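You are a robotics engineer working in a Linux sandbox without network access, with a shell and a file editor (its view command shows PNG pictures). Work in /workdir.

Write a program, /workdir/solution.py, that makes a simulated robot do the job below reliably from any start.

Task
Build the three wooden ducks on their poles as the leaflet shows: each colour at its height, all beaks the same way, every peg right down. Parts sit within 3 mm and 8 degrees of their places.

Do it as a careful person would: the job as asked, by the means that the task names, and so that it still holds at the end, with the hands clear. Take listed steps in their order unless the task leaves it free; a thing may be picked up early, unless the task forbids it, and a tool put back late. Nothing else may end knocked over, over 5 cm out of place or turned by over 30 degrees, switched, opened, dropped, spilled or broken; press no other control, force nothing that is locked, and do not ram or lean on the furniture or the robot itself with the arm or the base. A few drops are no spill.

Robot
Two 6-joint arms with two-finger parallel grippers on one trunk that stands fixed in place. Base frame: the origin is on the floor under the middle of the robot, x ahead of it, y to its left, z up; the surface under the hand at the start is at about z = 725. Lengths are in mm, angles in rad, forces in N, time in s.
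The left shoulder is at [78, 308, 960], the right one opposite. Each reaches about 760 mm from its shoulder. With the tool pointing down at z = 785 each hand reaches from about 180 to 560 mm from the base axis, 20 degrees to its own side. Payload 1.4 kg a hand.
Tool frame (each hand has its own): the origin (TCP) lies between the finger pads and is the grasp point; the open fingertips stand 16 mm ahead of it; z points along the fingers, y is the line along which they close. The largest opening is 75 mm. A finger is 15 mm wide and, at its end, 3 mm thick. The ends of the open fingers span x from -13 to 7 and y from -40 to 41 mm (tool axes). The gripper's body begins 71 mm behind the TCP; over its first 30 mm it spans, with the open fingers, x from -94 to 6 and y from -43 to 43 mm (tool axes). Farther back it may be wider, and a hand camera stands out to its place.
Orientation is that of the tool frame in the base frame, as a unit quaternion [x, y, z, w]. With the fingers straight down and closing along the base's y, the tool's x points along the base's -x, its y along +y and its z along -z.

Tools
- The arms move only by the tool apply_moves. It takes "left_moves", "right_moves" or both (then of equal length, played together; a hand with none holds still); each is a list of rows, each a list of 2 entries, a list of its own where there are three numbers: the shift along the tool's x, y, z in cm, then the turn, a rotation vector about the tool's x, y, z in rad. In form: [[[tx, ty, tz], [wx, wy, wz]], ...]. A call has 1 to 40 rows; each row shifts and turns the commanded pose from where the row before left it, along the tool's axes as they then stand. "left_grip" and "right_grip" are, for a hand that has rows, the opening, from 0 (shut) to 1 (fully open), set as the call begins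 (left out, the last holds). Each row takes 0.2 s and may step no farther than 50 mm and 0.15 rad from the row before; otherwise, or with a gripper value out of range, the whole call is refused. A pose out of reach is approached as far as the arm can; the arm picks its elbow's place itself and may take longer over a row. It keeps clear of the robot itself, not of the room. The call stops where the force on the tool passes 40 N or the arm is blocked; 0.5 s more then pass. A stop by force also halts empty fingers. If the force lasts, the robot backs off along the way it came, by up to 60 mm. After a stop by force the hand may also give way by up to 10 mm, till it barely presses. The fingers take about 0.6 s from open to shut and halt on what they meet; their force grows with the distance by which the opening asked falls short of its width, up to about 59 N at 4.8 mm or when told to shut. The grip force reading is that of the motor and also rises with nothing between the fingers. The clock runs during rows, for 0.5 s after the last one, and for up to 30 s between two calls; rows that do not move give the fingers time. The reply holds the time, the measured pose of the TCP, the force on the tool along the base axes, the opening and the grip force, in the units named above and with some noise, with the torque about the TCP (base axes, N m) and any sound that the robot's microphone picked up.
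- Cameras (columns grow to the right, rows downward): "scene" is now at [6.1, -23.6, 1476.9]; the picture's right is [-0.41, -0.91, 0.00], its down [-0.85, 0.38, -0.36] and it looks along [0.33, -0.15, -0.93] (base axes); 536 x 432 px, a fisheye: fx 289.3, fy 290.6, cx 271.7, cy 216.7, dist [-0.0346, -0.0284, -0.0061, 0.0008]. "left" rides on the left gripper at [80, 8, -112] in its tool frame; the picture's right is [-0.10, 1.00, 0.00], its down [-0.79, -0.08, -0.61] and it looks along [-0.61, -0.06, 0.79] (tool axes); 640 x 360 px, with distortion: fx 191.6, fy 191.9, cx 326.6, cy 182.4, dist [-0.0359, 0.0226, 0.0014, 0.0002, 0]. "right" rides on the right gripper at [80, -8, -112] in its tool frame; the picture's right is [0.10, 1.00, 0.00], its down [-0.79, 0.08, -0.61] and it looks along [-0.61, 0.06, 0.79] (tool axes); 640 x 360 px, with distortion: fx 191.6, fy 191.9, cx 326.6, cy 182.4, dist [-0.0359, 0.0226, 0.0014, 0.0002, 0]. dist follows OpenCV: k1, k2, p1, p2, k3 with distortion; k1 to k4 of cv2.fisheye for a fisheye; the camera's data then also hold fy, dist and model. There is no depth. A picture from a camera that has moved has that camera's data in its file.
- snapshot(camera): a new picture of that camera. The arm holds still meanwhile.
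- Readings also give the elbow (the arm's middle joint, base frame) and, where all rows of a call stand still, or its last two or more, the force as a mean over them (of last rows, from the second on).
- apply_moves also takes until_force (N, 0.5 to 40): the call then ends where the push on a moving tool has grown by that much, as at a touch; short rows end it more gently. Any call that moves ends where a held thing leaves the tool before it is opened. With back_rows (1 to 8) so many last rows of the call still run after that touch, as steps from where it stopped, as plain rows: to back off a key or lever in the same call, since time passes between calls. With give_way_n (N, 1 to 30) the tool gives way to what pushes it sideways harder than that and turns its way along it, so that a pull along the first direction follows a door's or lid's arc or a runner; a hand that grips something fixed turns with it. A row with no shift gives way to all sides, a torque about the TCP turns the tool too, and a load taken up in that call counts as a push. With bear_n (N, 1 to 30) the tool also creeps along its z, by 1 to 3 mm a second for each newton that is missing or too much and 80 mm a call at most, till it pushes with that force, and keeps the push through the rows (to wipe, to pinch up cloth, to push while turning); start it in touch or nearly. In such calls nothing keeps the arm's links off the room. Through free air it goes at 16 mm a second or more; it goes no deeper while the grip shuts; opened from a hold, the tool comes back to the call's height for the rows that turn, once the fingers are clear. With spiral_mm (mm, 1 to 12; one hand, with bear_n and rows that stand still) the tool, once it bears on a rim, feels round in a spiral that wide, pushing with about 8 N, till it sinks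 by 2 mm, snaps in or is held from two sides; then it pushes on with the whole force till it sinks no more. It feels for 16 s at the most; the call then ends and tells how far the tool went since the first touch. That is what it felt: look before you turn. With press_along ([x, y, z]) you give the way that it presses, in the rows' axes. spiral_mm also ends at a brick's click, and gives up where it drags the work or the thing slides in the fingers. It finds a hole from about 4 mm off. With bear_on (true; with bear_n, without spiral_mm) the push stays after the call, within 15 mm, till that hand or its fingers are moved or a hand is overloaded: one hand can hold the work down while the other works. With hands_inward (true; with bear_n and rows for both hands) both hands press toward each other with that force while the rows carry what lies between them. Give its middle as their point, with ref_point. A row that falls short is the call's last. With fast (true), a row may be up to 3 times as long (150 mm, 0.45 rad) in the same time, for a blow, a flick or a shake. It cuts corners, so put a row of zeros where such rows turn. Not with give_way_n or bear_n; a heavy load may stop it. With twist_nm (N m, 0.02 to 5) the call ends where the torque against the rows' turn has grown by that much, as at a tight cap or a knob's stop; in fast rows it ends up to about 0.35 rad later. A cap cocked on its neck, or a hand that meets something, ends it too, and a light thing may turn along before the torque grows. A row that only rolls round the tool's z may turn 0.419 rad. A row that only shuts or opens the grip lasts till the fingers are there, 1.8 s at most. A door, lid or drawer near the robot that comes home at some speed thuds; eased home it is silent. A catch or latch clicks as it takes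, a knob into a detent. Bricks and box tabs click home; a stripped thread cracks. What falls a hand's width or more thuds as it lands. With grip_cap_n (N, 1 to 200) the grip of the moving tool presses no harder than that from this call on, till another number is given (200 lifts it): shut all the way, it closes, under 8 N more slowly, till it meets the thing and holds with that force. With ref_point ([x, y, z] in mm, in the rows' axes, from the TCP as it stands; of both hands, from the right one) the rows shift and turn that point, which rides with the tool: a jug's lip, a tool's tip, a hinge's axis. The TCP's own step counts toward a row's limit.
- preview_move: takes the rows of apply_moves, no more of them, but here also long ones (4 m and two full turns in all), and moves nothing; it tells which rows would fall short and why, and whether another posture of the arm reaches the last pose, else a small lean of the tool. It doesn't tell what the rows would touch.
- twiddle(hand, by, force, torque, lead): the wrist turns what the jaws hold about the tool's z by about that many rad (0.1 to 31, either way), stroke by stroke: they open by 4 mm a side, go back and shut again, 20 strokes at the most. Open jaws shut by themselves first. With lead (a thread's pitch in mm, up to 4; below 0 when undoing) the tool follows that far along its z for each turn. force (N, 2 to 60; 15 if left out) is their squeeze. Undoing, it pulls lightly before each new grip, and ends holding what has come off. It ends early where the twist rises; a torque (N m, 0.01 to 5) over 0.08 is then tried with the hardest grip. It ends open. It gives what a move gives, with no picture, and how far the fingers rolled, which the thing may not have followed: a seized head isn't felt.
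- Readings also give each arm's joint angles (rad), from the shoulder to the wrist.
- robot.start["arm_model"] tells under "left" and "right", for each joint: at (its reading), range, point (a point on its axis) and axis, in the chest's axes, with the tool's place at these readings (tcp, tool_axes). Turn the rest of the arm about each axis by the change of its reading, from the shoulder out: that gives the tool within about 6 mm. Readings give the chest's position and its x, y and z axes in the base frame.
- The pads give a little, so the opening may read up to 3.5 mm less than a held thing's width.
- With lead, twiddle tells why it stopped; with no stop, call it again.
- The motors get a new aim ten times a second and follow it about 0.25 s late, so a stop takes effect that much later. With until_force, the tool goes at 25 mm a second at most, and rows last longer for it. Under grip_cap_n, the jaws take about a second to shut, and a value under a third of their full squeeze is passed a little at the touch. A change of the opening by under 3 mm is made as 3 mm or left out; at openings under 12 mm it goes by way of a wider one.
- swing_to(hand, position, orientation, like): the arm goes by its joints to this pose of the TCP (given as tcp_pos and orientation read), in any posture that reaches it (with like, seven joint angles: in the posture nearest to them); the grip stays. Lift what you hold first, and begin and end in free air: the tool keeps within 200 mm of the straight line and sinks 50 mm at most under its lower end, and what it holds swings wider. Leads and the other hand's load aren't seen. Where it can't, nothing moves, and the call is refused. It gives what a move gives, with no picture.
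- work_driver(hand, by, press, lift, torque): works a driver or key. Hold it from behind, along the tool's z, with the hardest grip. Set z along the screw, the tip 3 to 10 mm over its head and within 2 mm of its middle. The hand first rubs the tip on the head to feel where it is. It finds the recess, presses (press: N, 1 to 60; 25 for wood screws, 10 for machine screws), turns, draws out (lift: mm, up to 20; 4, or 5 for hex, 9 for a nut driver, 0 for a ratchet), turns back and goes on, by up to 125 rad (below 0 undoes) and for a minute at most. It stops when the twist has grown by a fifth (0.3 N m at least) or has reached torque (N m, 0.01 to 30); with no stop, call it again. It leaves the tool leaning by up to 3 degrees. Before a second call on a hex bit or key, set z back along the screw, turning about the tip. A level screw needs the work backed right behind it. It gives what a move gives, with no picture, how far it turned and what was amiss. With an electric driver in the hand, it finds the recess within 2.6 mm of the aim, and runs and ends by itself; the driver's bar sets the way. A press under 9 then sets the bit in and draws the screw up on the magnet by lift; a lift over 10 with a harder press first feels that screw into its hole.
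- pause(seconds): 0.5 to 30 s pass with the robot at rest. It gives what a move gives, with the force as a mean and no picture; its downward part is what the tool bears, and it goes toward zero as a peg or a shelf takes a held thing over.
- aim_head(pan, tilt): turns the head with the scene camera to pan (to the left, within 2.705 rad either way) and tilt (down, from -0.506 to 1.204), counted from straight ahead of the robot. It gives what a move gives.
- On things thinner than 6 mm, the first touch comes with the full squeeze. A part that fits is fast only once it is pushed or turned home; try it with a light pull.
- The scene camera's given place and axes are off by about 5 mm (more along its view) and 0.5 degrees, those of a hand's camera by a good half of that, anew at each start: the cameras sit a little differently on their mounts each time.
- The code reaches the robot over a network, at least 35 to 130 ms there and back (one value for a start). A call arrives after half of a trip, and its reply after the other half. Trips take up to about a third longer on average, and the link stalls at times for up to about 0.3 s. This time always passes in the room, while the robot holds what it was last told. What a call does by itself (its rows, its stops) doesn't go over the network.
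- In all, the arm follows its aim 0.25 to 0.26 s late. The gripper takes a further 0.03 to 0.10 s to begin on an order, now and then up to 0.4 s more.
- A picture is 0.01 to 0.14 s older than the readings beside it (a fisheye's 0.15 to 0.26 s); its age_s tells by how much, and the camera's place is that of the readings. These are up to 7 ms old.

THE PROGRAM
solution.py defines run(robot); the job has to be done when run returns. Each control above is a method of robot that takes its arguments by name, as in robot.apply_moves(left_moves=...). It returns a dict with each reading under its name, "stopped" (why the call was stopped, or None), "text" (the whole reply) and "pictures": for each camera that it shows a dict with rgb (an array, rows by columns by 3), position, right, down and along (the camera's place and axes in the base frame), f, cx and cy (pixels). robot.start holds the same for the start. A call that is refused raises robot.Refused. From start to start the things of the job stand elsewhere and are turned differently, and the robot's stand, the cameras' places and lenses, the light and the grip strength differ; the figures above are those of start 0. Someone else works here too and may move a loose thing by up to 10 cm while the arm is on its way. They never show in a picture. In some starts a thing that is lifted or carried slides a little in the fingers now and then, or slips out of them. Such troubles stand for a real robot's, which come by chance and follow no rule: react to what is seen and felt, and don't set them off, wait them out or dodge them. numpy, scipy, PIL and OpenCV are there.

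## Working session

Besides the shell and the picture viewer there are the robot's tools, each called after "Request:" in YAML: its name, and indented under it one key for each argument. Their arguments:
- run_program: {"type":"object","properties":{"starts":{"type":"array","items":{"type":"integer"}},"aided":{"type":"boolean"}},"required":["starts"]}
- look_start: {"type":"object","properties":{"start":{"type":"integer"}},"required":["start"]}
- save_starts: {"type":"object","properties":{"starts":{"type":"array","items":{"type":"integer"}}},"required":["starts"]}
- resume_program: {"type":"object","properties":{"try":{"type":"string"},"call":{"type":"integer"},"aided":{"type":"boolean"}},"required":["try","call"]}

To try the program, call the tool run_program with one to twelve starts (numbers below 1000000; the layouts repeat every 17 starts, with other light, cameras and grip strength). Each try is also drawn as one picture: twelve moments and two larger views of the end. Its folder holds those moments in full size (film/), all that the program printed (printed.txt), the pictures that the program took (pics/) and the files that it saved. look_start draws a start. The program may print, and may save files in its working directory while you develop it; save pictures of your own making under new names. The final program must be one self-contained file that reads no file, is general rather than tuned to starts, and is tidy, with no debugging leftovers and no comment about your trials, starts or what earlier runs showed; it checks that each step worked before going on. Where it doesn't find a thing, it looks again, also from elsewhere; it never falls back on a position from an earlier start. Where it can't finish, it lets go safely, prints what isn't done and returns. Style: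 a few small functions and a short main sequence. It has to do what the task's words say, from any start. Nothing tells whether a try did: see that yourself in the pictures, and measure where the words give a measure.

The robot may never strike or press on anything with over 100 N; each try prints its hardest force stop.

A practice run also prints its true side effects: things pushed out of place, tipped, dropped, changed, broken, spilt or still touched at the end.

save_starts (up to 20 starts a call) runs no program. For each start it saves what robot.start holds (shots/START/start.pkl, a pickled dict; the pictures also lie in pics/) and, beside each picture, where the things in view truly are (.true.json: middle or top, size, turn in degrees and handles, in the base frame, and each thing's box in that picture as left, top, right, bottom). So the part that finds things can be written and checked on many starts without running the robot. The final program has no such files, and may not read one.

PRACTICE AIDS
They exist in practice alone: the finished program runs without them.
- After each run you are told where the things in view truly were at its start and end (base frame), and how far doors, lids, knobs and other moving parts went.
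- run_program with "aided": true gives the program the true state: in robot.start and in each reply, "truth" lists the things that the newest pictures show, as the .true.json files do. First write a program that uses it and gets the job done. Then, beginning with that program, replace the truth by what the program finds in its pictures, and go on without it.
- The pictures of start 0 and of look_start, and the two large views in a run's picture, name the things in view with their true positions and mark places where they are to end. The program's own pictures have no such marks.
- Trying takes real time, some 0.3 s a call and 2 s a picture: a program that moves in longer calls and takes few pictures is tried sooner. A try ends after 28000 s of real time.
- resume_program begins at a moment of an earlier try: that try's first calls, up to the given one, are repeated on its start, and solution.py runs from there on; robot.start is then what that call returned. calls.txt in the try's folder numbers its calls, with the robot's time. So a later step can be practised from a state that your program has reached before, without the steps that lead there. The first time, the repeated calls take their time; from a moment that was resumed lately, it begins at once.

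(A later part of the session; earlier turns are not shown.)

Request:
run_program:
  starts: [111,112,113,114,115,116,117,118,119]
  aided: true

```text
start 111: the program ran to its end; ended at 1267 s after 542 calls; force stops 0; side effects: none; picture: runs/051_start111/film.png
truly, at the start (base frame, mm): short pole middle [400.0, -295.0, 783.0], turned -90.0 degrees; red duck body middle [484.0, 197.0, 750.0], turned -22.0 degrees; duck neck middle [372.0, -70.0, 762.0], turned -87.0 degrees; duck head middle [502.0, 256.0, 743.0], turned 146.0 degrees; long pole middle [400.0, -355.0, 813.0], turned -90.0 degrees; yellow duck body middle [524.0, 389.0, 750.0], turned -76.0 degrees; duck neck middle [561.0, -382.0, 762.0], turned 81.0 degrees; duck head middle [378.0, 399.0, 743.0], turned 80.0 degrees; middle pole middle [400.0, -235.0, 798.0], turned -90.0 degrees; blue duck body middle [342.0, -7.0, 746.0], turned -173.0 degrees; duck neck middle [594.0, -271.0, 762.0], turned 7.0 degrees; duck head middle [331.0, 172.0, 734.0], turned -14.0 degrees; walnut stand middle [510.0, -15.0, 749.0], turned -90.0 degrees; duck kit board middle [500.0, -15.0, 736.0], turned -90.0 degrees
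truly, at the end (base frame, mm): short pole middle [510.0, 82.0, 799.0], turned -91.0 degrees; red duck body middle [510.0, 75.0, 850.0], turned -91.0 degrees; duck neck middle [510.0, 101.0, 876.0], turned -1.0 degrees; duck head middle [510.0, 14.0, 963.0], turned -92.0 degrees; long pole middle [509.0, -15.0, 829.0], turned -91.0 degrees; yellow duck body middle [509.0, -22.0, 910.0], turned -91.0 degrees; duck neck middle [510.0, 4.0, 936.0], turned 88.0 degrees; duck head middle [510.0, 111.0, 903.0], turned -91.0 degrees; middle pole middle [510.0, -112.0, 814.0], turned -90.0 degrees; blue duck body middle [510.0, -119.0, 880.0], turned -91.0 degrees; duck neck middle [510.0, -92.0, 906.0], turned 89.0 degrees; duck head middle [510.0, -83.0, 933.0], turned -91.0 degrees
truly, parts that move: ginger sweet carton back flap turns from 0 (shut) to 108 (open) degrees: 106 at the start, 106 to 106 on the way, 106 at the end; ginger sweet carton left flap turns from 0 (shut) to 108 (open) degrees: 100 at the start, 100 to 100 on the way, 100 at the end
Trying again: the head has moved

start 112: the program ran to its end; ended at 1819 s after 817 calls; force stops 0; side effects: none; picture: runs/051_start112/film.png
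truly, at the start (base frame, mm): short pole middle [500.0, -345.0, 783.0], turned -90.0 degrees; red duck body middle [482.0, -16.0, 750.0], turned 84.0 degrees; duck neck middle [476.0, -145.0, 762.0], turned 152.0 degrees; duck head middle [449.0, 240.0, 741.0], turned 166.0 degrees; long pole middle [500.0, -405.0, 813.0], turned -90.0 degrees; yellow duck body middle [532.0, 317.0, 750.0], turned 93.0 degrees; duck neck middle [468.0, -376.0, 762.0], turned -168.0 degrees; duck head middle [432.0, 111.0, 737.0], turned 12.0 degrees; middle pole middle [500.0, -285.0, 798.0], turned -90.0 degrees; blue duck body middle [550.0, 146.0, 750.0], turned 129.0 degrees; duck neck middle [588.0, -445.0, 762.0], turned 25.0 degrees
truly, at the end (base frame, mm): short pole middle [610.0, 31.0, 799.0], turned -90.0 degrees; red duck body middle [610.0, 25.0, 850.0], turned -90.0 degrees; duck neck middle [610.0, 51.0, 876.0], turned 179.0 degrees; duck head middle [610.0, 61.0, 903.0], turned -91.0 degrees; long pole middle [609.0, -66.0, 829.0], turned -89.0 degrees; yellow duck body middle [609.0, -72.0, 910.0], turned -89.0 degrees; duck neck middle [610.0, -143.0, 906.0], turned 179.0 degrees; duck head middle [611.0, -133.0, 933.0], turned -92.0 degrees; middle pole middle [609.0, -163.0, 814.0], turned -91.0 degrees; blue duck body middle [609.0, -169.0, 880.0], turned -92.0 degrees; duck neck middle [609.0, -46.0, 936.0], turned 90.0 degrees; duck head middle [609.0, -36.0, 963.0], turned -90.0 degrees
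truly, parts that move: ginger sweet carton back flap turns from 0 (shut) to 108 (open) degrees: 106 at the start, 106 to 106 on the way, 106 at the end; ginger sweet carton left flap turns from 0 (shut) to 108 (open) degrees: 100 at the start, 100 to 100 on the way, 100 at the end
Trying again: the head has slid in the fingers, or its seat has moved
Trying again: the left arm fell short
Trying again: the head has slid in the fingers

start 113: the program ran to its end; ended at 1713 s after 752 calls; force stops 0; side effects: none; picture: runs/051_start113/film.png
truly, at the start (base frame, mm): short pole middle [450.0, -245.0, 783.0], turned -90.0 degrees; red duck body middle [445.0, 298.0, 750.0], turned -175.0 degrees; duck neck middle [423.0, -95.0, 762.0], turned -26.0 degrees; duck head middle [417.0, 198.0, 743.0], turned -105.0 degrees; long pole middle [450.0, -305.0, 813.0], turned -90.0 degrees; yellow duck body middle [525.0, 229.0, 750.0], turned -27.0 degrees; duck neck middle [579.0, -300.0, 762.0], turned 66.0 degrees; duck head middle [525.0, 455.0, 739.0], turned 52.0 degrees; middle pole middle [450.0, -185.0, 798.0], turned -90.0 degrees; blue duck body middle [397.0, 46.0, 749.0], turned 55.0 degrees; duck neck middle [495.0, -275.0, 762.0], turned 77.0 degrees; duck head middle [459.0, 347.0, 743.0], turned -31.0 degrees; walnut stand middle [560.0, 35.0, 749.0], turned -90.0 degrees; duck kit board middle [550.0, 35.0, 736.0], turned -90.0 degrees
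truly, at the end (base frame, mm): short pole middle [560.0, 132.0, 799.0], turned -90.0 degrees; red duck body middle [560.0, 125.0, 850.0], turned -90.0 degrees; duck neck middle [560.0, 152.0, 876.0], turned -1.0 degrees; duck head middle [559.0, 161.0, 903.0], turned -91.0 degrees; long pole middle [560.0, 35.0, 829.0], turned -89.0 degrees; yellow duck body middle [560.0, 28.0, 910.0], turned -89.0 degrees; duck neck middle [560.0, -43.0, 906.0], turned 91.0 degrees; duck head middle [559.0, 64.0, 963.0], turned -88.0 degrees; middle pole middle [560.0, -62.0, 814.0], turned -90.0 degrees; blue duck body middle [560.0, -69.0, 880.0], turned -90.0 degrees; duck neck middle [559.0, 54.0, 936.0], turned 92.0 degrees; duck head middle [559.0, -33.0, 933.0], turned -88.0 degrees
truly, parts that move: ginger sweet carton back flap turns from 0 (shut) to 108 (open) degrees: 106 at the start, 106 to 106 on the way, 106 at the end; ginger sweet carton left flap turns from 0 (shut) to 108 (open) degrees: 100 at the start, 100 to 100 on the way, 100 at the end
Trying again: the fingers did not get to the head

start 114: the program ran to its end; ended at 1726 s after 690 calls; force stops 0; side effects: none; picture: runs/051_start114/film.png
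truly, at the start (base frame, mm): short pole middle [400.0, -395.0, 783.0], turned -90.0 degrees; red duck body middle [376.0, 87.0, 750.0], turned 68.0 degrees; duck neck middle [437.0, -302.0, 762.0], turned -169.0 degrees; duck head middle [332.0, 180.0, 734.0], turned -61.0 degrees; long pole middle [400.0, -455.0, 813.0], turned -90.0 degrees; yellow duck body middle [341.0, -156.0, 746.0], turned 149.0 degrees; duck neck middle [460.0, -507.0, 762.0], turned -83.0 degrees; duck head middle [464.0, 317.0, 734.0], turned -17.0 degrees; middle pole middle [400.0, -335.0, 798.0], turned -90.0 degrees; blue duck body middle [358.0, -7.0, 750.0], turned 155.0 degrees; duck neck middle [525.0, -404.0, 762.0], turned 85.0 degrees; duck head middle [398.0, -84.0, 743.0], turned 152.0 degrees; walnut stand middle [510.0, -115.0, 749.0], turned -90.0 degrees; duck kit board middle [500.0, -115.0, 736.0], turned -90.0 degrees
truly, at the end (base frame, mm): short pole middle [509.0, -19.0, 799.0], turned -89.0 degrees; red duck body middle [508.0, -25.0, 850.0], turned -90.0 degrees; duck neck middle [510.0, -96.0, 936.0], turned 180.0 degrees; duck head middle [510.0, -87.0, 963.0], turned -90.0 degrees; long pole middle [509.0, -116.0, 829.0], turned -90.0 degrees; yellow duck body middle [509.0, -122.0, 910.0], turned -90.0 degrees; duck neck middle [509.0, 1.0, 876.0], turned -1.0 degrees; duck head middle [509.0, 11.0, 903.0], turned -90.0 degrees; middle pole middle [509.0, -212.0, 814.0], turned -89.0 degrees; blue duck body middle [509.0, -219.0, 880.0], turned -89.0 degrees; duck neck middle [509.0, -193.0, 906.0], turned 90.0 degrees; duck head middle [509.0, -183.0, 933.0], turned -89.0 degrees
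truly, parts that move: ginger sweet carton back flap turns from 0 (shut) to 108 (open) degrees: 106 at the start, 106 to 106 on the way, 106 at the end; ginger sweet carton left flap turns from 0 (shut) to 108 (open) degrees: 100 at the start, 100 to 100 on the way, 100 at the end
Trying again: the head is not where it was
Trying again: the right arm fell short
Trying again: the right arm fell short
Trying again: the head has moved
Trying again: the head has moved

start 115: the program ran to its end; ended at 1465 s after 619 calls; force stops 0; side effects: none; picture: runs/051_start115/film.png
truly, at the start (base frame, mm): short pole middle [450.0, -245.0, 783.0], turned -90.0 degrees; red duck body middle [500.0, 269.0, 750.0], turned -90.0 degrees; duck neck middle [469.0, -95.0, 762.0], turned -143.0 degrees; duck head middle [517.0, 439.0, 743.0], turned -171.0 degrees; long pole middle [450.0, -305.0, 813.0], turned -90.0 degrees; yellow duck body middle [560.0, 269.0, 750.0], turned -90.0 degrees; duck neck middle [562.0, -269.0, 762.0], turned 6.0 degrees; duck head middle [449.0, 394.0, 743.0], turned -23.0 degrees; middle pole middle [450.0, -185.0, 798.0], turned -90.0 degrees; blue duck body middle [414.0, 137.0, 750.0], turned -81.0 degrees; duck neck middle [574.0, -237.0, 762.0], turned -77.0 degrees; duck head middle [442.0, 317.0, 743.0], turned -136.0 degrees; walnut stand middle [560.0, 35.0, 749.0], turned -90.0 degrees; duck kit board middle [550.0, 35.0, 736.0], turned -90.0 degrees
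truly, at the end (base frame, mm): short pole middle [558.0, 131.0, 799.0], turned -90.0 degrees; red duck body middle [558.0, 125.0, 850.0], turned -90.0 degrees; duck neck middle [558.0, 151.0, 876.0], turned -90.0 degrees; duck head middle [558.0, -34.0, 933.0], turned -90.0 degrees; long pole middle [558.0, 34.0, 829.0], turned -90.0 degrees; yellow duck body middle [558.0, 28.0, 910.0], turned -90.0 degrees; duck neck middle [558.0, -43.0, 906.0], turned 1.0 degrees; duck head middle [558.0, 161.0, 903.0], turned -90.0 degrees; middle pole middle [558.0, -63.0, 814.0], turned -90.0 degrees; blue duck body middle [559.0, -69.0, 880.0], turned -89.0 degrees; duck neck middle [558.0, 54.0, 936.0], turned -89.0 degrees; duck head middle [559.0, 64.0, 963.0], turned -89.0 degrees
truly, parts that move: ginger sweet carton back flap turns from 0 (shut) to 108 (open) degrees: 106 at the start, 106 to 106 on the way, 106 at the end; ginger sweet carton left flap turns from 0 (shut) to 108 (open) degrees: 100 at the start, 100 to 100 on the way, 100 at the end
Trying again: the short pole has moved
Trying again: the head has moved
Trying again: the head has moved

start 116: the program ran to its end; ended at 1538 s after 631 calls; force stops 0; side effects: none; picture: runs/051_start116/film.png
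truly, at the start (base frame, mm): short pole middle [450.0, -245.0, 783.0], turned -90.0 degrees; red duck body middle [379.0, 313.0, 736.0], turned 95.0 degrees; duck neck middle [460.0, -133.0, 762.0], turned 88.0 degrees; duck head middle [559.0, 302.0, 743.0], turned 114.0 degrees; long pole middle [450.0, -305.0, 813.0], turned -90.0 degrees; yellow duck body middle [428.0, 138.0, 750.0], turned -135.0 degrees; duck neck middle [395.0, -322.0, 753.0], turned -141.0 degrees; duck head middle [582.0, 386.0, 743.0], turned -91.0 degrees; middle pole middle [450.0, -185.0, 798.0], turned -90.0 degrees; blue duck body middle [406.0, 426.0, 750.0], turned 124.0 degrees; duck neck middle [568.0, -231.0, 762.0], turned -113.0 degrees; duck head middle [574.0, 458.0, 734.0], turned 7.0 degrees; walnut stand middle [560.0, 35.0, 749.0], turned -90.0 degrees; duck kit board middle [550.0, 35.0, 736.0], turned -90.0 degrees
truly, at the end (base frame, mm): short pole middle [558.0, 132.0, 799.0], turned -90.0 degrees; red duck body middle [558.0, 125.0, 850.0], turned -90.0 degrees; duck neck middle [558.0, 152.0, 876.0], turned -180.0 degrees; duck head middle [557.0, -33.0, 933.0], turned -92.0 degrees; long pole middle [558.0, 35.0, 829.0], turned -90.0 degrees; yellow duck body middle [558.0, 29.0, 910.0], turned -90.0 degrees; duck neck middle [557.0, -43.0, 906.0], turned -92.0 degrees; duck head middle [557.0, 161.0, 903.0], turned -90.0 degrees; middle pole middle [557.0, -63.0, 814.0], turned -91.0 degrees; blue duck body middle [557.0, -69.0, 880.0], turned -91.0 degrees; duck neck middle [558.0, 54.0, 936.0], turned -180.0 degrees; duck head middle [558.0, 64.0, 963.0], turned -90.0 degrees
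truly, parts that move: ginger sweet carton back flap turns from 0 (shut) to 108 (open) degrees: 106 at the start, 106 to 106 on the way, 106 at the end; ginger sweet carton left flap turns from 0 (shut) to 108 (open) degrees: 100 at the start, 100 to 100 on the way, 100 at the end
Trying again: the red body cannot be brought to its place
Trying again: the red body cannot be brought to its place

start 117: the program ran to its end; ended at 1147 s after 505 calls; force stops 0; side effects: none; picture: runs/051_start117/film.png
truly, at the start (base frame, mm): short pole middle [400.0, -295.0, 783.0], turned -90.0 degrees; red duck body middle [372.0, 70.0, 750.0], turned 65.0 degrees; duck neck middle [346.0, -153.0, 753.0], turned -133.0 degrees; duck head middle [413.0, 175.0, 743.0], turned 165.0 degrees; long pole middle [400.0, -355.0, 813.0], turned -90.0 degrees; yellow duck body middle [473.0, 263.0, 750.0], turned 40.0 degrees; duck neck middle [345.0, -330.0, 753.0], turned 86.0 degrees; duck head middle [371.0, 380.0, 743.0], turned -74.0 degrees; middle pole middle [400.0, -235.0, 798.0], turned -90.0 degrees; blue duck body middle [345.0, 248.0, 749.0], turned 8.0 degrees; duck neck middle [493.0, -409.0, 762.0], turned 74.0 degrees; duck head middle [486.0, 378.0, 743.0], turned 176.0 degrees; walnut stand middle [510.0, -15.0, 749.0], turned -90.0 degrees; duck kit board middle [500.0, -15.0, 736.0], turned -90.0 degrees
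truly, at the end (base frame, mm): short pole middle [510.0, 82.0, 799.0], turned -90.0 degrees; red duck body middle [510.0, 75.0, 850.0], turned -90.0 degrees; duck neck middle [510.0, 101.0, 876.0], turned -90.0 degrees; duck head middle [509.0, 14.0, 963.0], turned -91.0 degrees; long pole middle [510.0, -15.0, 829.0], turned -90.0 degrees; yellow duck body middle [509.0, -22.0, 910.0], turned -90.0 degrees; duck neck middle [509.0, 4.0, 936.0], turned 179.0 degrees; duck head middle [510.0, 111.0, 903.0], turned -90.0 degrees; middle pole middle [509.0, -112.0, 814.0], turned -90.0 degrees; blue duck body middle [509.0, -118.0, 880.0], turned -90.0 degrees; duck neck middle [510.0, -92.0, 906.0], turned 180.0 degrees; duck head middle [510.0, -83.0, 933.0], turned -90.0 degrees
truly, parts that move: ginger sweet carton back flap turns from 0 (shut) to 108 (open) degrees: 106 at the start, 106 to 106 on the way, 106 at the end; ginger sweet carton left flap turns from 0 (shut) to 108 (open) degrees: 100 at the start, 100 to 100 on the way, 100 at the end

start 118: the program ran to its end; ended at 1571 s after 655 calls; force stops 0; side effects: none; picture: runs/051_start118/film.png
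truly, at the start (base frame, mm): short pole middle [400.0, -345.0, 783.0], turned -90.0 degrees; red duck body middle [357.0, 38.0, 750.0], turned 179.0 degrees; duck neck middle [514.0, -252.0, 762.0], turned 18.0 degrees; duck head middle [424.0, 333.0, 743.0], turned -167.0 degrees; long pole middle [400.0, -405.0, 813.0], turned -90.0 degrees; yellow duck body middle [517.0, 274.0, 750.0], turned -125.0 degrees; duck neck middle [471.0, -482.0, 753.0], turned 161.0 degrees; duck head middle [364.0, 229.0, 743.0], turned 12.0 degrees; middle pole middle [400.0, -285.0, 798.0], turned -90.0 degrees; blue duck body middle [375.0, 128.0, 750.0], turned -45.0 degrees; duck neck middle [570.0, -429.0, 762.0], turned 25.0 degrees; duck head middle [465.0, 182.0, 743.0], turned 112.0 degrees; duck kit board middle [500.0, -65.0, 736.0], turned -90.0 degrees; walnut stand middle [510.0, -65.0, 749.0], turned -90.0 degrees
truly, at the end (base frame, mm): short pole middle [509.0, 31.0, 799.0], turned -90.0 degrees; red duck body middle [509.0, 25.0, 850.0], turned -90.0 degrees; duck neck middle [509.0, -46.0, 936.0], turned -1.0 degrees; duck head middle [508.0, -133.0, 933.0], turned -92.0 degrees; long pole middle [509.0, -66.0, 829.0], turned -91.0 degrees; yellow duck body middle [509.0, -72.0, 910.0], turned -91.0 degrees; duck neck middle [509.0, 51.0, 876.0], turned 180.0 degrees; duck head middle [510.0, 60.0, 903.0], turned -91.0 degrees; middle pole middle [508.0, -163.0, 814.0], turned -90.0 degrees; blue duck body middle [507.0, -169.0, 880.0], turned -90.0 degrees; duck neck middle [508.0, -143.0, 906.0], turned -2.0 degrees; duck head middle [509.0, -37.0, 963.0], turned -90.0 degrees
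truly, parts that move: ginger sweet carton back flap turns from 0 (shut) to 108 (open) degrees: 106 at the start, 106 to 106 on the way, 106 at the end; ginger sweet carton left flap turns from 0 (shut) to 108 (open) degrees: 100 at the start, 100 to 100 on the way, 100 at the end

start 119: the program ran to its end; ended at 1743 s after 735 calls; force stops 0; side effects: none; picture: runs/051_start119/film.png
truly, at the start (base frame, mm): short pole middle [400.0, -395.0, 783.0], turned -90.0 degrees; red duck body middle [428.0, 309.0, 746.0], turned 32.0 degrees; duck neck middle [346.0, -117.0, 753.0], turned 81.0 degrees; duck head middle [514.0, 310.0, 738.0], turned -55.0 degrees; long pole middle [400.0, -455.0, 813.0], turned -90.0 degrees; yellow duck body middle [510.0, 119.0, 750.0], turned -90.0 degrees; duck neck middle [370.0, -368.0, 762.0], turned -23.0 degrees; duck head middle [385.0, 39.0, 743.0], turned 131.0 degrees; middle pole middle [400.0, -335.0, 798.0], turned -90.0 degrees; blue duck body middle [375.0, 214.0, 750.0], turned 130.0 degrees; duck neck middle [410.0, -521.0, 762.0], turned -131.0 degrees; duck head middle [344.0, 109.0, 739.0], turned -152.0 degrees; duck kit board middle [500.0, -115.0, 736.0], turned -90.0 degrees; walnut stand middle [510.0, -115.0, 749.0], turned -90.0 degrees
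truly, at the end (base frame, mm): short pole middle [509.0, -19.0, 799.0], turned -92.0 degrees; red duck body middle [509.0, -25.0, 850.0], turned -92.0 degrees; duck neck middle [509.0, 1.0, 876.0], turned -2.0 degrees; duck head middle [508.0, -86.0, 963.0], turned -90.0 degrees; long pole middle [508.0, -116.0, 829.0], turned -91.0 degrees; yellow duck body middle [508.0, -122.0, 910.0], turned -91.0 degrees; duck neck middle [508.0, -96.0, 936.0], turned -1.0 degrees; duck head middle [508.0, -183.0, 933.0], turned -90.0 degrees; middle pole middle [508.0, -213.0, 814.0], turned -89.0 degrees; blue duck body middle [508.0, -219.0, 880.0], turned -89.0 degrees; duck neck middle [507.0, -193.0, 906.0], turned -90.0 degrees; duck head middle [510.0, 11.0, 903.0], turned -92.0 degrees
truly, parts that move: ginger sweet carton back flap turns from 0 (shut) to 108 (open) degrees: 106 at the start, 106 to 106 on the way, 106 at the end; ginger sweet carton left flap turns from 0 (shut) to 108 (open) degrees: 100 at the start, 100 to 100 on the way, 100 at the end
```

```bash
cd /workdir && python3 fin.py 051; for s in 111 112 113 114 115 116 117 118 119; do echo == $s; grep -a -E "MISHAP" runs/051_start$s/log.txt | cut -c1-200; done; ls runs/051_start111; cat fin.py
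```

```text
051_start111 0,0,0 0,-1,0 0,-1,0 0,0,0 | -1,0,0 -1,-1,0 0,-1,0 0,1,0 | 0,0,0 0,-1,0 0,0,0 0,1,0 |
051_start112 1,-1,0 1,-1,0 1,-1,0 1,0,0 | 0,-1,0 0,-1,0 0,-1,0 0,1,0 | 0,-1,0 0,-1,0 1,-1,0 2,1,0 |
051_start113 0,0,0 0,-1,0 0,0,0 -1,0,0 | 0,0,0 0,-1,0 -1,-1,0 -1,1,0 | 0,0,0 0,-1,0 0,-1,0 -1,1,0 |
051_start114 0,-1,0 -1,-1,0 0,-1,0 0,0,0 | 0,-1,0 0,-1,0 1,-1,0 1,0,0 | 0,0,0 0,-1,0 0,-1,0 0,1,0 |
051_start115 0,0,0 0,0,0 0,0,0 0,2,0 | 0,0,0 0,0,0 0,0,0 1,2,0 | 0,0,0 1,0,0 0,0,0 0,1,0 |
051_start116 1,0,0 1,-1,0 1,0,0 0,0,0 | 1,0,0 1,0,0 1,-1,0 1,1,0 | 0,-1,0 0,-1,0 0,-1,0 0,1,0 |
051_start117 0,0,0 0,-1,0 0,-1,0 0,0,0 | 0,0,0 -1,-1,0 -1,-1,0 -1,1,0 | -1,0,0 -1,0,0 0,0,0 0,1,0 |
051_start118 1,0,0 1,0,0 1,0,0 2,0,0 | 1,0,0 1,0,0 1,0,0 1,1,0 | 0,0,0 -1,0,0 0,0,0 0,2,0 |
051_start119 1,0,0 1,0,0 1,0,0 2,2,0 | 0,0,0 0,0,0 0,0,0 0,2,0 | 0,0,0 0,0,0 -1,0,0 0,2,0 |
== 111
MISHAP the head has moved call 427
== 112
MISHAP the head has slid in the fingers, or its seat has moved call 578
MISHAP the left arm fell short call 580
MISHAP the head has slid in the fingers call 670
== 113
MISHAP the fingers did not get to the head call 662
== 114
MISHAP the head is not where it was call 557
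MISHAP the right arm fell short call 559
MISHAP the right arm fell short call 563
MISHAP the head has moved call 609
MISHAP the head has moved call 614
== 115
MISHAP the short pole has moved call 51
MISHAP the head has moved call 445
MISHAP the head has moved call 508
== 116
MISHAP the red body cannot be brought to its place call 147
MISHAP the red body cannot be brought to its place call 154
== 117
== 118
== 119
calls.txt
film
film.png
log.txt
o001.jpg
o002.jpg
o003.jpg
o004.jpg
o005.jpg
o006.jpg
o007.jpg
o008.jpg
o009.jpg
o010.jpg
o011.jpg
o012.jpg
o013.jpg
o014.jpg
o015.jpg
o016.jpg
o017.jpg
o018.jpg
o019.jpg
o020.jpg
o021.jpg
o022.jpg
o023.jpg
o024.jpg
o025.jpg
o026.jpg
o027.jpg
o028.jpg
o029.jpg
o030.jpg
o031.jpg
o032.jpg
o033.jpg
o034.jpg
o035.jpg
o036.jpg
o037.jpg
o038.jpg
o039.jpg
o040.jpg
o041.jpg
o042.jpg
o043.jpg
o044.jpg
o045.jpg
o046.jpg
o047.jpg
o048.jpg
o049.jpg
o050.jpg
o051.jpg
o052.jpg
o053.jpg
o054.jpg
o055.jpg
o056.jpg
o057.jpg
o058.jpg
o059.jpg
o060.jpg
o061.jpg
o062.jpg
o063.jpg
o064.jpg
o065.jpg
o066.jpg
o067.jpg
o068.jpg
o069.jpg
o070.jpg
o071.jpg
o072.jpg
o073.jpg
o074.jpg
o075.jpg
o076.jpg
o077.jpg
o078.jpg
o079.jpg
o080.jpg
o081.jpg
o082.jpg
o083.jpg
o084.jpg
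o085.jpg
o086.jpg
o087.jpg
o088.jpg
o089.jpg
o090.jpg
o091.jpg
o092.jpg
o093.jpg
o094.jpg
o095.jpg
o096.jpg
o097.jpg
o098.jpg
o099.jpg
o100.jpg
o101.jpg
o102.jpg
o103.jpg
o104.jpg
o105.jpg
o106.jpg
o107.jpg
o108.jpg
o109.jpg
o110.jpg
o111.jpg
o112.jpg
o113.jpg
o114.jpg
o115.jpg
o116.jpg
o117.jpg
o118.jpg
o119.jpg
o120.jpg
o121.jpg
o122.jpg
o123.jpg
o124.jpg
o125.jpg
o126.jpg
o127.jpg
o128.jpg
o129.jpg
o130.jpg
o131.jpg
o132.jpg
o133.jpg
o134.jpg
o135.jpg
o136.jpg
o137.jpg
o138.jpg
o139.jpg
o140.jpg
o141.jpg
o142.jpg
o143.jpg
o144.jpg
o145.jpg
o146.jpg
o147.jpg
o148.jpg
o149.jpg
o150.jpg
o151.jpg
o152.jpg
o153.jpg
o154.jpg
o155.jpg
o156.jpg
o157.jpg
o158.jpg
o159.jpg
o160.jpg
o161.jpg
o162.jpg
o163.jpg
o164.jpg
o165.jpg
o166.jpg
o167.jpg
o168.jpg
o169.jpg
o170.jpg
o171.jpg
o172.jpg
o173.jpg
o174.jpg
o175.jpg
o176.jpg
o177.jpg
o178.jpg
o179.jpg
o180.jpg
o181.jpg
o182.jpg
o183.jpg
o184.jpg
o185.jpg
o186.jpg
o187.jpg
o188.jpg
o189.jpg
o190.jpg
o191.jpg
o192.jpg
o193.jpg
o194.jpg
o195.jpg
o196.jpg
o197.jpg
o198.jpg
o199.jpg
o200.jpg
o201.jpg
o202.jpg
o203.jpg
o204.jpg
o205.jpg
o206.jpg
o207.jpg
o208.jpg
o209.jpg
o210.jpg
o211.jpg
o212.jpg
o213.jpg
o214.jpg
o215.jpg
o216.jpg
o217.jpg
o218.jpg
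o219.jpg
o220.jpg
o221.jpg
o222.jpg
o223.jpg
o224.jpg
o225.jpg
o226.jpg
o227.jpg
o228.jpg
o229.jpg
o230.jpg
o231.jpg
o232.jpg
o233.jpg
o234.jpg
o235.jpg
o236.jpg
o237.jpg
o238.jpg
o239.jpg
pics
printed.txt
rec.pkl
shot000.pkl
shot001.pkl
shot002.pkl
shot003.pkl
shot004.pkl
shot005.pkl
shot006.pkl
shot007.pkl
shot008.pkl
shot009.pkl
shot010.pkl
shot011.pkl
shot012.pkl
shot013.pkl
shot014.pkl
shot015.pkl
shot016.pkl
shot017.pkl
shot018.pkl
shot019.pkl
shot020.pkl
shot021.pkl
shot022.pkl
shot023.pkl
shot024.pkl
shot025.pkl
shot026.pkl
shot027.pkl
shot028.pkl
shot029.pkl
shot030.pkl
shot031.pkl
shot032.pkl
shot033.pkl
shot034.pkl
shot035.pkl
shot036.pkl
shot037.pkl
shot038.pkl
shot039.pkl
shot040.pkl
shot041.pkl
shot042.pkl
shot043.pkl
shot044.pkl
shot045.pkl
shot046.pkl
shot047.pkl
shot048.pkl
shot049.pkl
shot050.pkl
shot051.pkl
shot052.pkl
shot053.pkl
shot054.pkl
shot055.pkl
shot056.pkl
shot057.pkl
shot058.pkl
shot059.pkl
shot060.pkl
shot061.pkl
shot062.pkl
shot063.pkl
shot064.pkl
shot065.pkl
shot066.pkl
shot067.pkl
shot068.pkl
shot069.pkl
shot070.pkl
shot071.pkl
shot072.pkl
shot073.pkl
shot074.pkl
shot075.pkl
shot076.pkl
shot077.pkl
shot078.pkl
shot079.pkl
shot080.pkl
shot081.pkl
shot082.pkl
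shot083.pkl
shot084.pkl
shot085.pkl
shot086.pkl
shot087.pkl
shot088.pkl
shot089.pkl
shot090.pkl
shot091.pkl
shot092.pkl
shot093.pkl
shot094.pkl
shot095.pkl
shot096.pkl
shot097.pkl
shot098.pkl
shot099.pkl
shot100.pkl
shot101.pkl
shot102.pkl
shot103.pkl
shot104.pkl
shot105.pkl
shot106.pkl
shot107.pkl
shot108.pkl
shot109.pkl
shot110.pkl
shot111.pkl
shot112.pkl
shot113.pkl
shot114.pkl
shot115.pkl
shot116.pkl
shot117.pkl
shot118.pkl
shot119.pkl
shot120.pkl
shot121.pkl
shot122.pkl
shot123.pkl
shot124.pkl
shot125.pkl
shot126.pkl
shot127.pkl
shot128.pkl
shot129.pkl
shot130.pkl
shot131.pkl
shot132.pkl
shot133.pkl
shot134.pkl
shot135.pkl
shot136.pkl
shot137.pkl
shot138.pkl
shot139.pkl
shot140.pkl
shot141.pkl
shot142.pkl
shot143.pkl
shot144.pkl
shot145.pkl
shot146.pkl
shot147.pkl
shot148.pkl
shot149.pkl
shot150.pkl
shot151.pkl
shot152.pkl
shot153.pkl
shot154.pkl
shot155.pkl
shot156.pkl
shot157.pkl
shot158.pkl
shot159.pkl
shot160.pkl
shot161.pkl
shot162.pkl
shot163.pkl
shot164.pkl
shot165.pkl
shot166.pkl
shot167.pkl
shot168.pkl
shot169.pkl
shot170.pkl
shot171.pkl
shot172.pkl
shot173.pkl
shot174.pkl
shot175.pkl
shot176.pkl
shot177.pkl
shot178.pkl
shot179.pkl
shot180.pkl
shot181.pkl
shot182.pkl
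shot183.pkl
shot184.pkl
shot185.pkl
shot186.pkl
shot187.pkl
shot188.pkl
shot189.pkl
shot190.pkl
shot191.pkl
shot192.pkl
shot193.pkl
shot194.pkl
shot195.pkl
shot196.pkl
shot197.pkl
shot198.pkl
shot199.pkl
shot200.pkl
shot201.pkl
shot202.pkl
shot203.pkl
shot204.pkl
shot205.pkl
shot206.pkl
shot207.pkl
shot208.pkl
shot209.pkl
shot210.pkl
shot211.pkl
shot212.pkl
shot213.pkl
shot214.pkl
shot215.pkl
shot216.pkl
shot217.pkl
shot218.pkl
shot219.pkl
shot220.pkl
shot221.pkl
shot222.pkl
shot223.pkl
shot224.pkl
shot225.pkl
shot226.pkl
shot227.pkl
shot228.pkl
shot229.pkl
shot230.pkl
shot231.pkl
shot232.pkl
shot233.pkl
shot234.pkl
shot235.pkl
shot236.pkl
shot237.pkl
shot238.pkl
shot239.pkl
solution.py
st001.pkl
st002.pkl
st003.pkl
st004.pkl
st005.pkl
st006.pkl
st007.pkl
st008.pkl
st009.pkl
st010.pkl
st011.pkl
st012.pkl
st013.pkl
st014.pkl
st015.pkl
st016.pkl
st017.pkl
st018.pkl
st020.pkl
st022.pkl
st024.pkl
st026.pkl
st028.pkl
st029.pkl
st030.pkl
st031.pkl
st032.pkl
st034.pkl
st036.pkl
st038.pkl
st040.pkl
st042.pkl
st043.pkl
st044.pkl
st045.pkl
st046.pkl
st048.pkl
st050.pkl
st052.pkl
st054.pkl
st056.pkl
st058.pkl
st059.pkl
st060.pkl
st061.pkl
st062.pkl
st064.pkl
st066.pkl
st068.pkl
st070.pkl
st072.pkl
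st074.pkl
st076.pkl
st078.pkl
st079.pkl
st080.pkl
st081.pkl
st082.pkl
st084.pkl
st086.pkl
st088.pkl
st090.pkl
st092.pkl
st094.pkl
st095.pkl
st096.pkl
st097.pkl
st098.pkl
st100.pkl
st102.pkl
st104.pkl
st106.pkl
st108.pkl
st110.pkl
st112.pkl
st113.pkl
st114.pkl
st115.pkl
st116.pkl
st117.pkl
st118.pkl
st120.pkl
st122.pkl
st124.pkl
st126.pkl
st128.pkl
st129.pkl
st130.pkl
st131.pkl
st132.pkl
st134.pkl
st136.pkl
st138.pkl
st140.pkl
st142.pkl
st143.pkl
st144.pkl
st145.pkl
st146.pkl
st148.pkl
st150.pkl
st152.pkl
st154.pkl
st156.pkl
st158.pkl
st159.pkl
st160.pkl
st161.pkl
st162.pkl
st163.pkl
st165.pkl
st167.pkl
st169.pkl
st171.pkl
st173.pkl
st175.pkl
st177.pkl
st179.pkl
st181.pkl
st182.pkl
st183.pkl
st184.pkl
st185.pkl
st186.pkl
st187.pkl
st188.pkl
st189.pkl
st190.pkl
st191.pkl
st192.pkl
st193.pkl
st194.pkl
st195.pkl
st196.pkl
st197.pkl
st199.pkl
st201.pkl
st203.pkl
st205.pkl
st207.pkl
st208.pkl
st209.pkl
st210.pkl
st211.pkl
st212.pkl
st213.pkl
st214.pkl
st215.pkl
st216.pkl
st217.pkl
st218.pkl
st219.pkl
st220.pkl
st222.pkl
st224.pkl
st226.pkl
st228.pkl
st230.pkl
st231.pkl
st232.pkl
st233.pkl
st234.pkl
st235.pkl
st236.pkl
st237.pkl
st238.pkl
st239.pkl
from lib import *
for run in sorted(sum([glob.glob('runs/'+a+'*') for a in sys.argv[1:]],[])):
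    n=len(glob.glob(run+'/shot*.pkl'));best=None
    for i in range(n-1,max(n-14,0),-1):
        T=load(run[5:],i)['truth'] or []
        if any('stand' in t['name'] for t in T) and (best is None or len(T)>len(best)): best=T
    if not best: print(run,'none');continue
    s=[t for t in best if 'stand' in t['name']][0];M=inverse(shift(s['centre'])@turn(Z,np.radians(s['yaw']+90)))
    out=[]
    for hy,dz in((97.2,0),(0,60),(-97.2,30)):
        for nm,y,z in(('pole',0,50+dz/2),('body',-6,101+dz),('neck',20,127.3+dz),('head',28.3,154+dz)):
            c=[(apply(M,np.array(t['centre']))-(0,hy+y,z),t) for t in best if nm in t['name']]
            d,t=min(c,key=lambda r:np.linalg.norm(r[0])) if c else (np.ones(3)*99,None)
            out.append('-' if np.linalg.norm(d)>12 else '%d,%d,%d%s'%(*np.round(d),'t%d'%t['tilt'] if t['tilt']%180 else ''))
        out.append('|')
    print(run[5:].ljust(12),' '.join(out))
```

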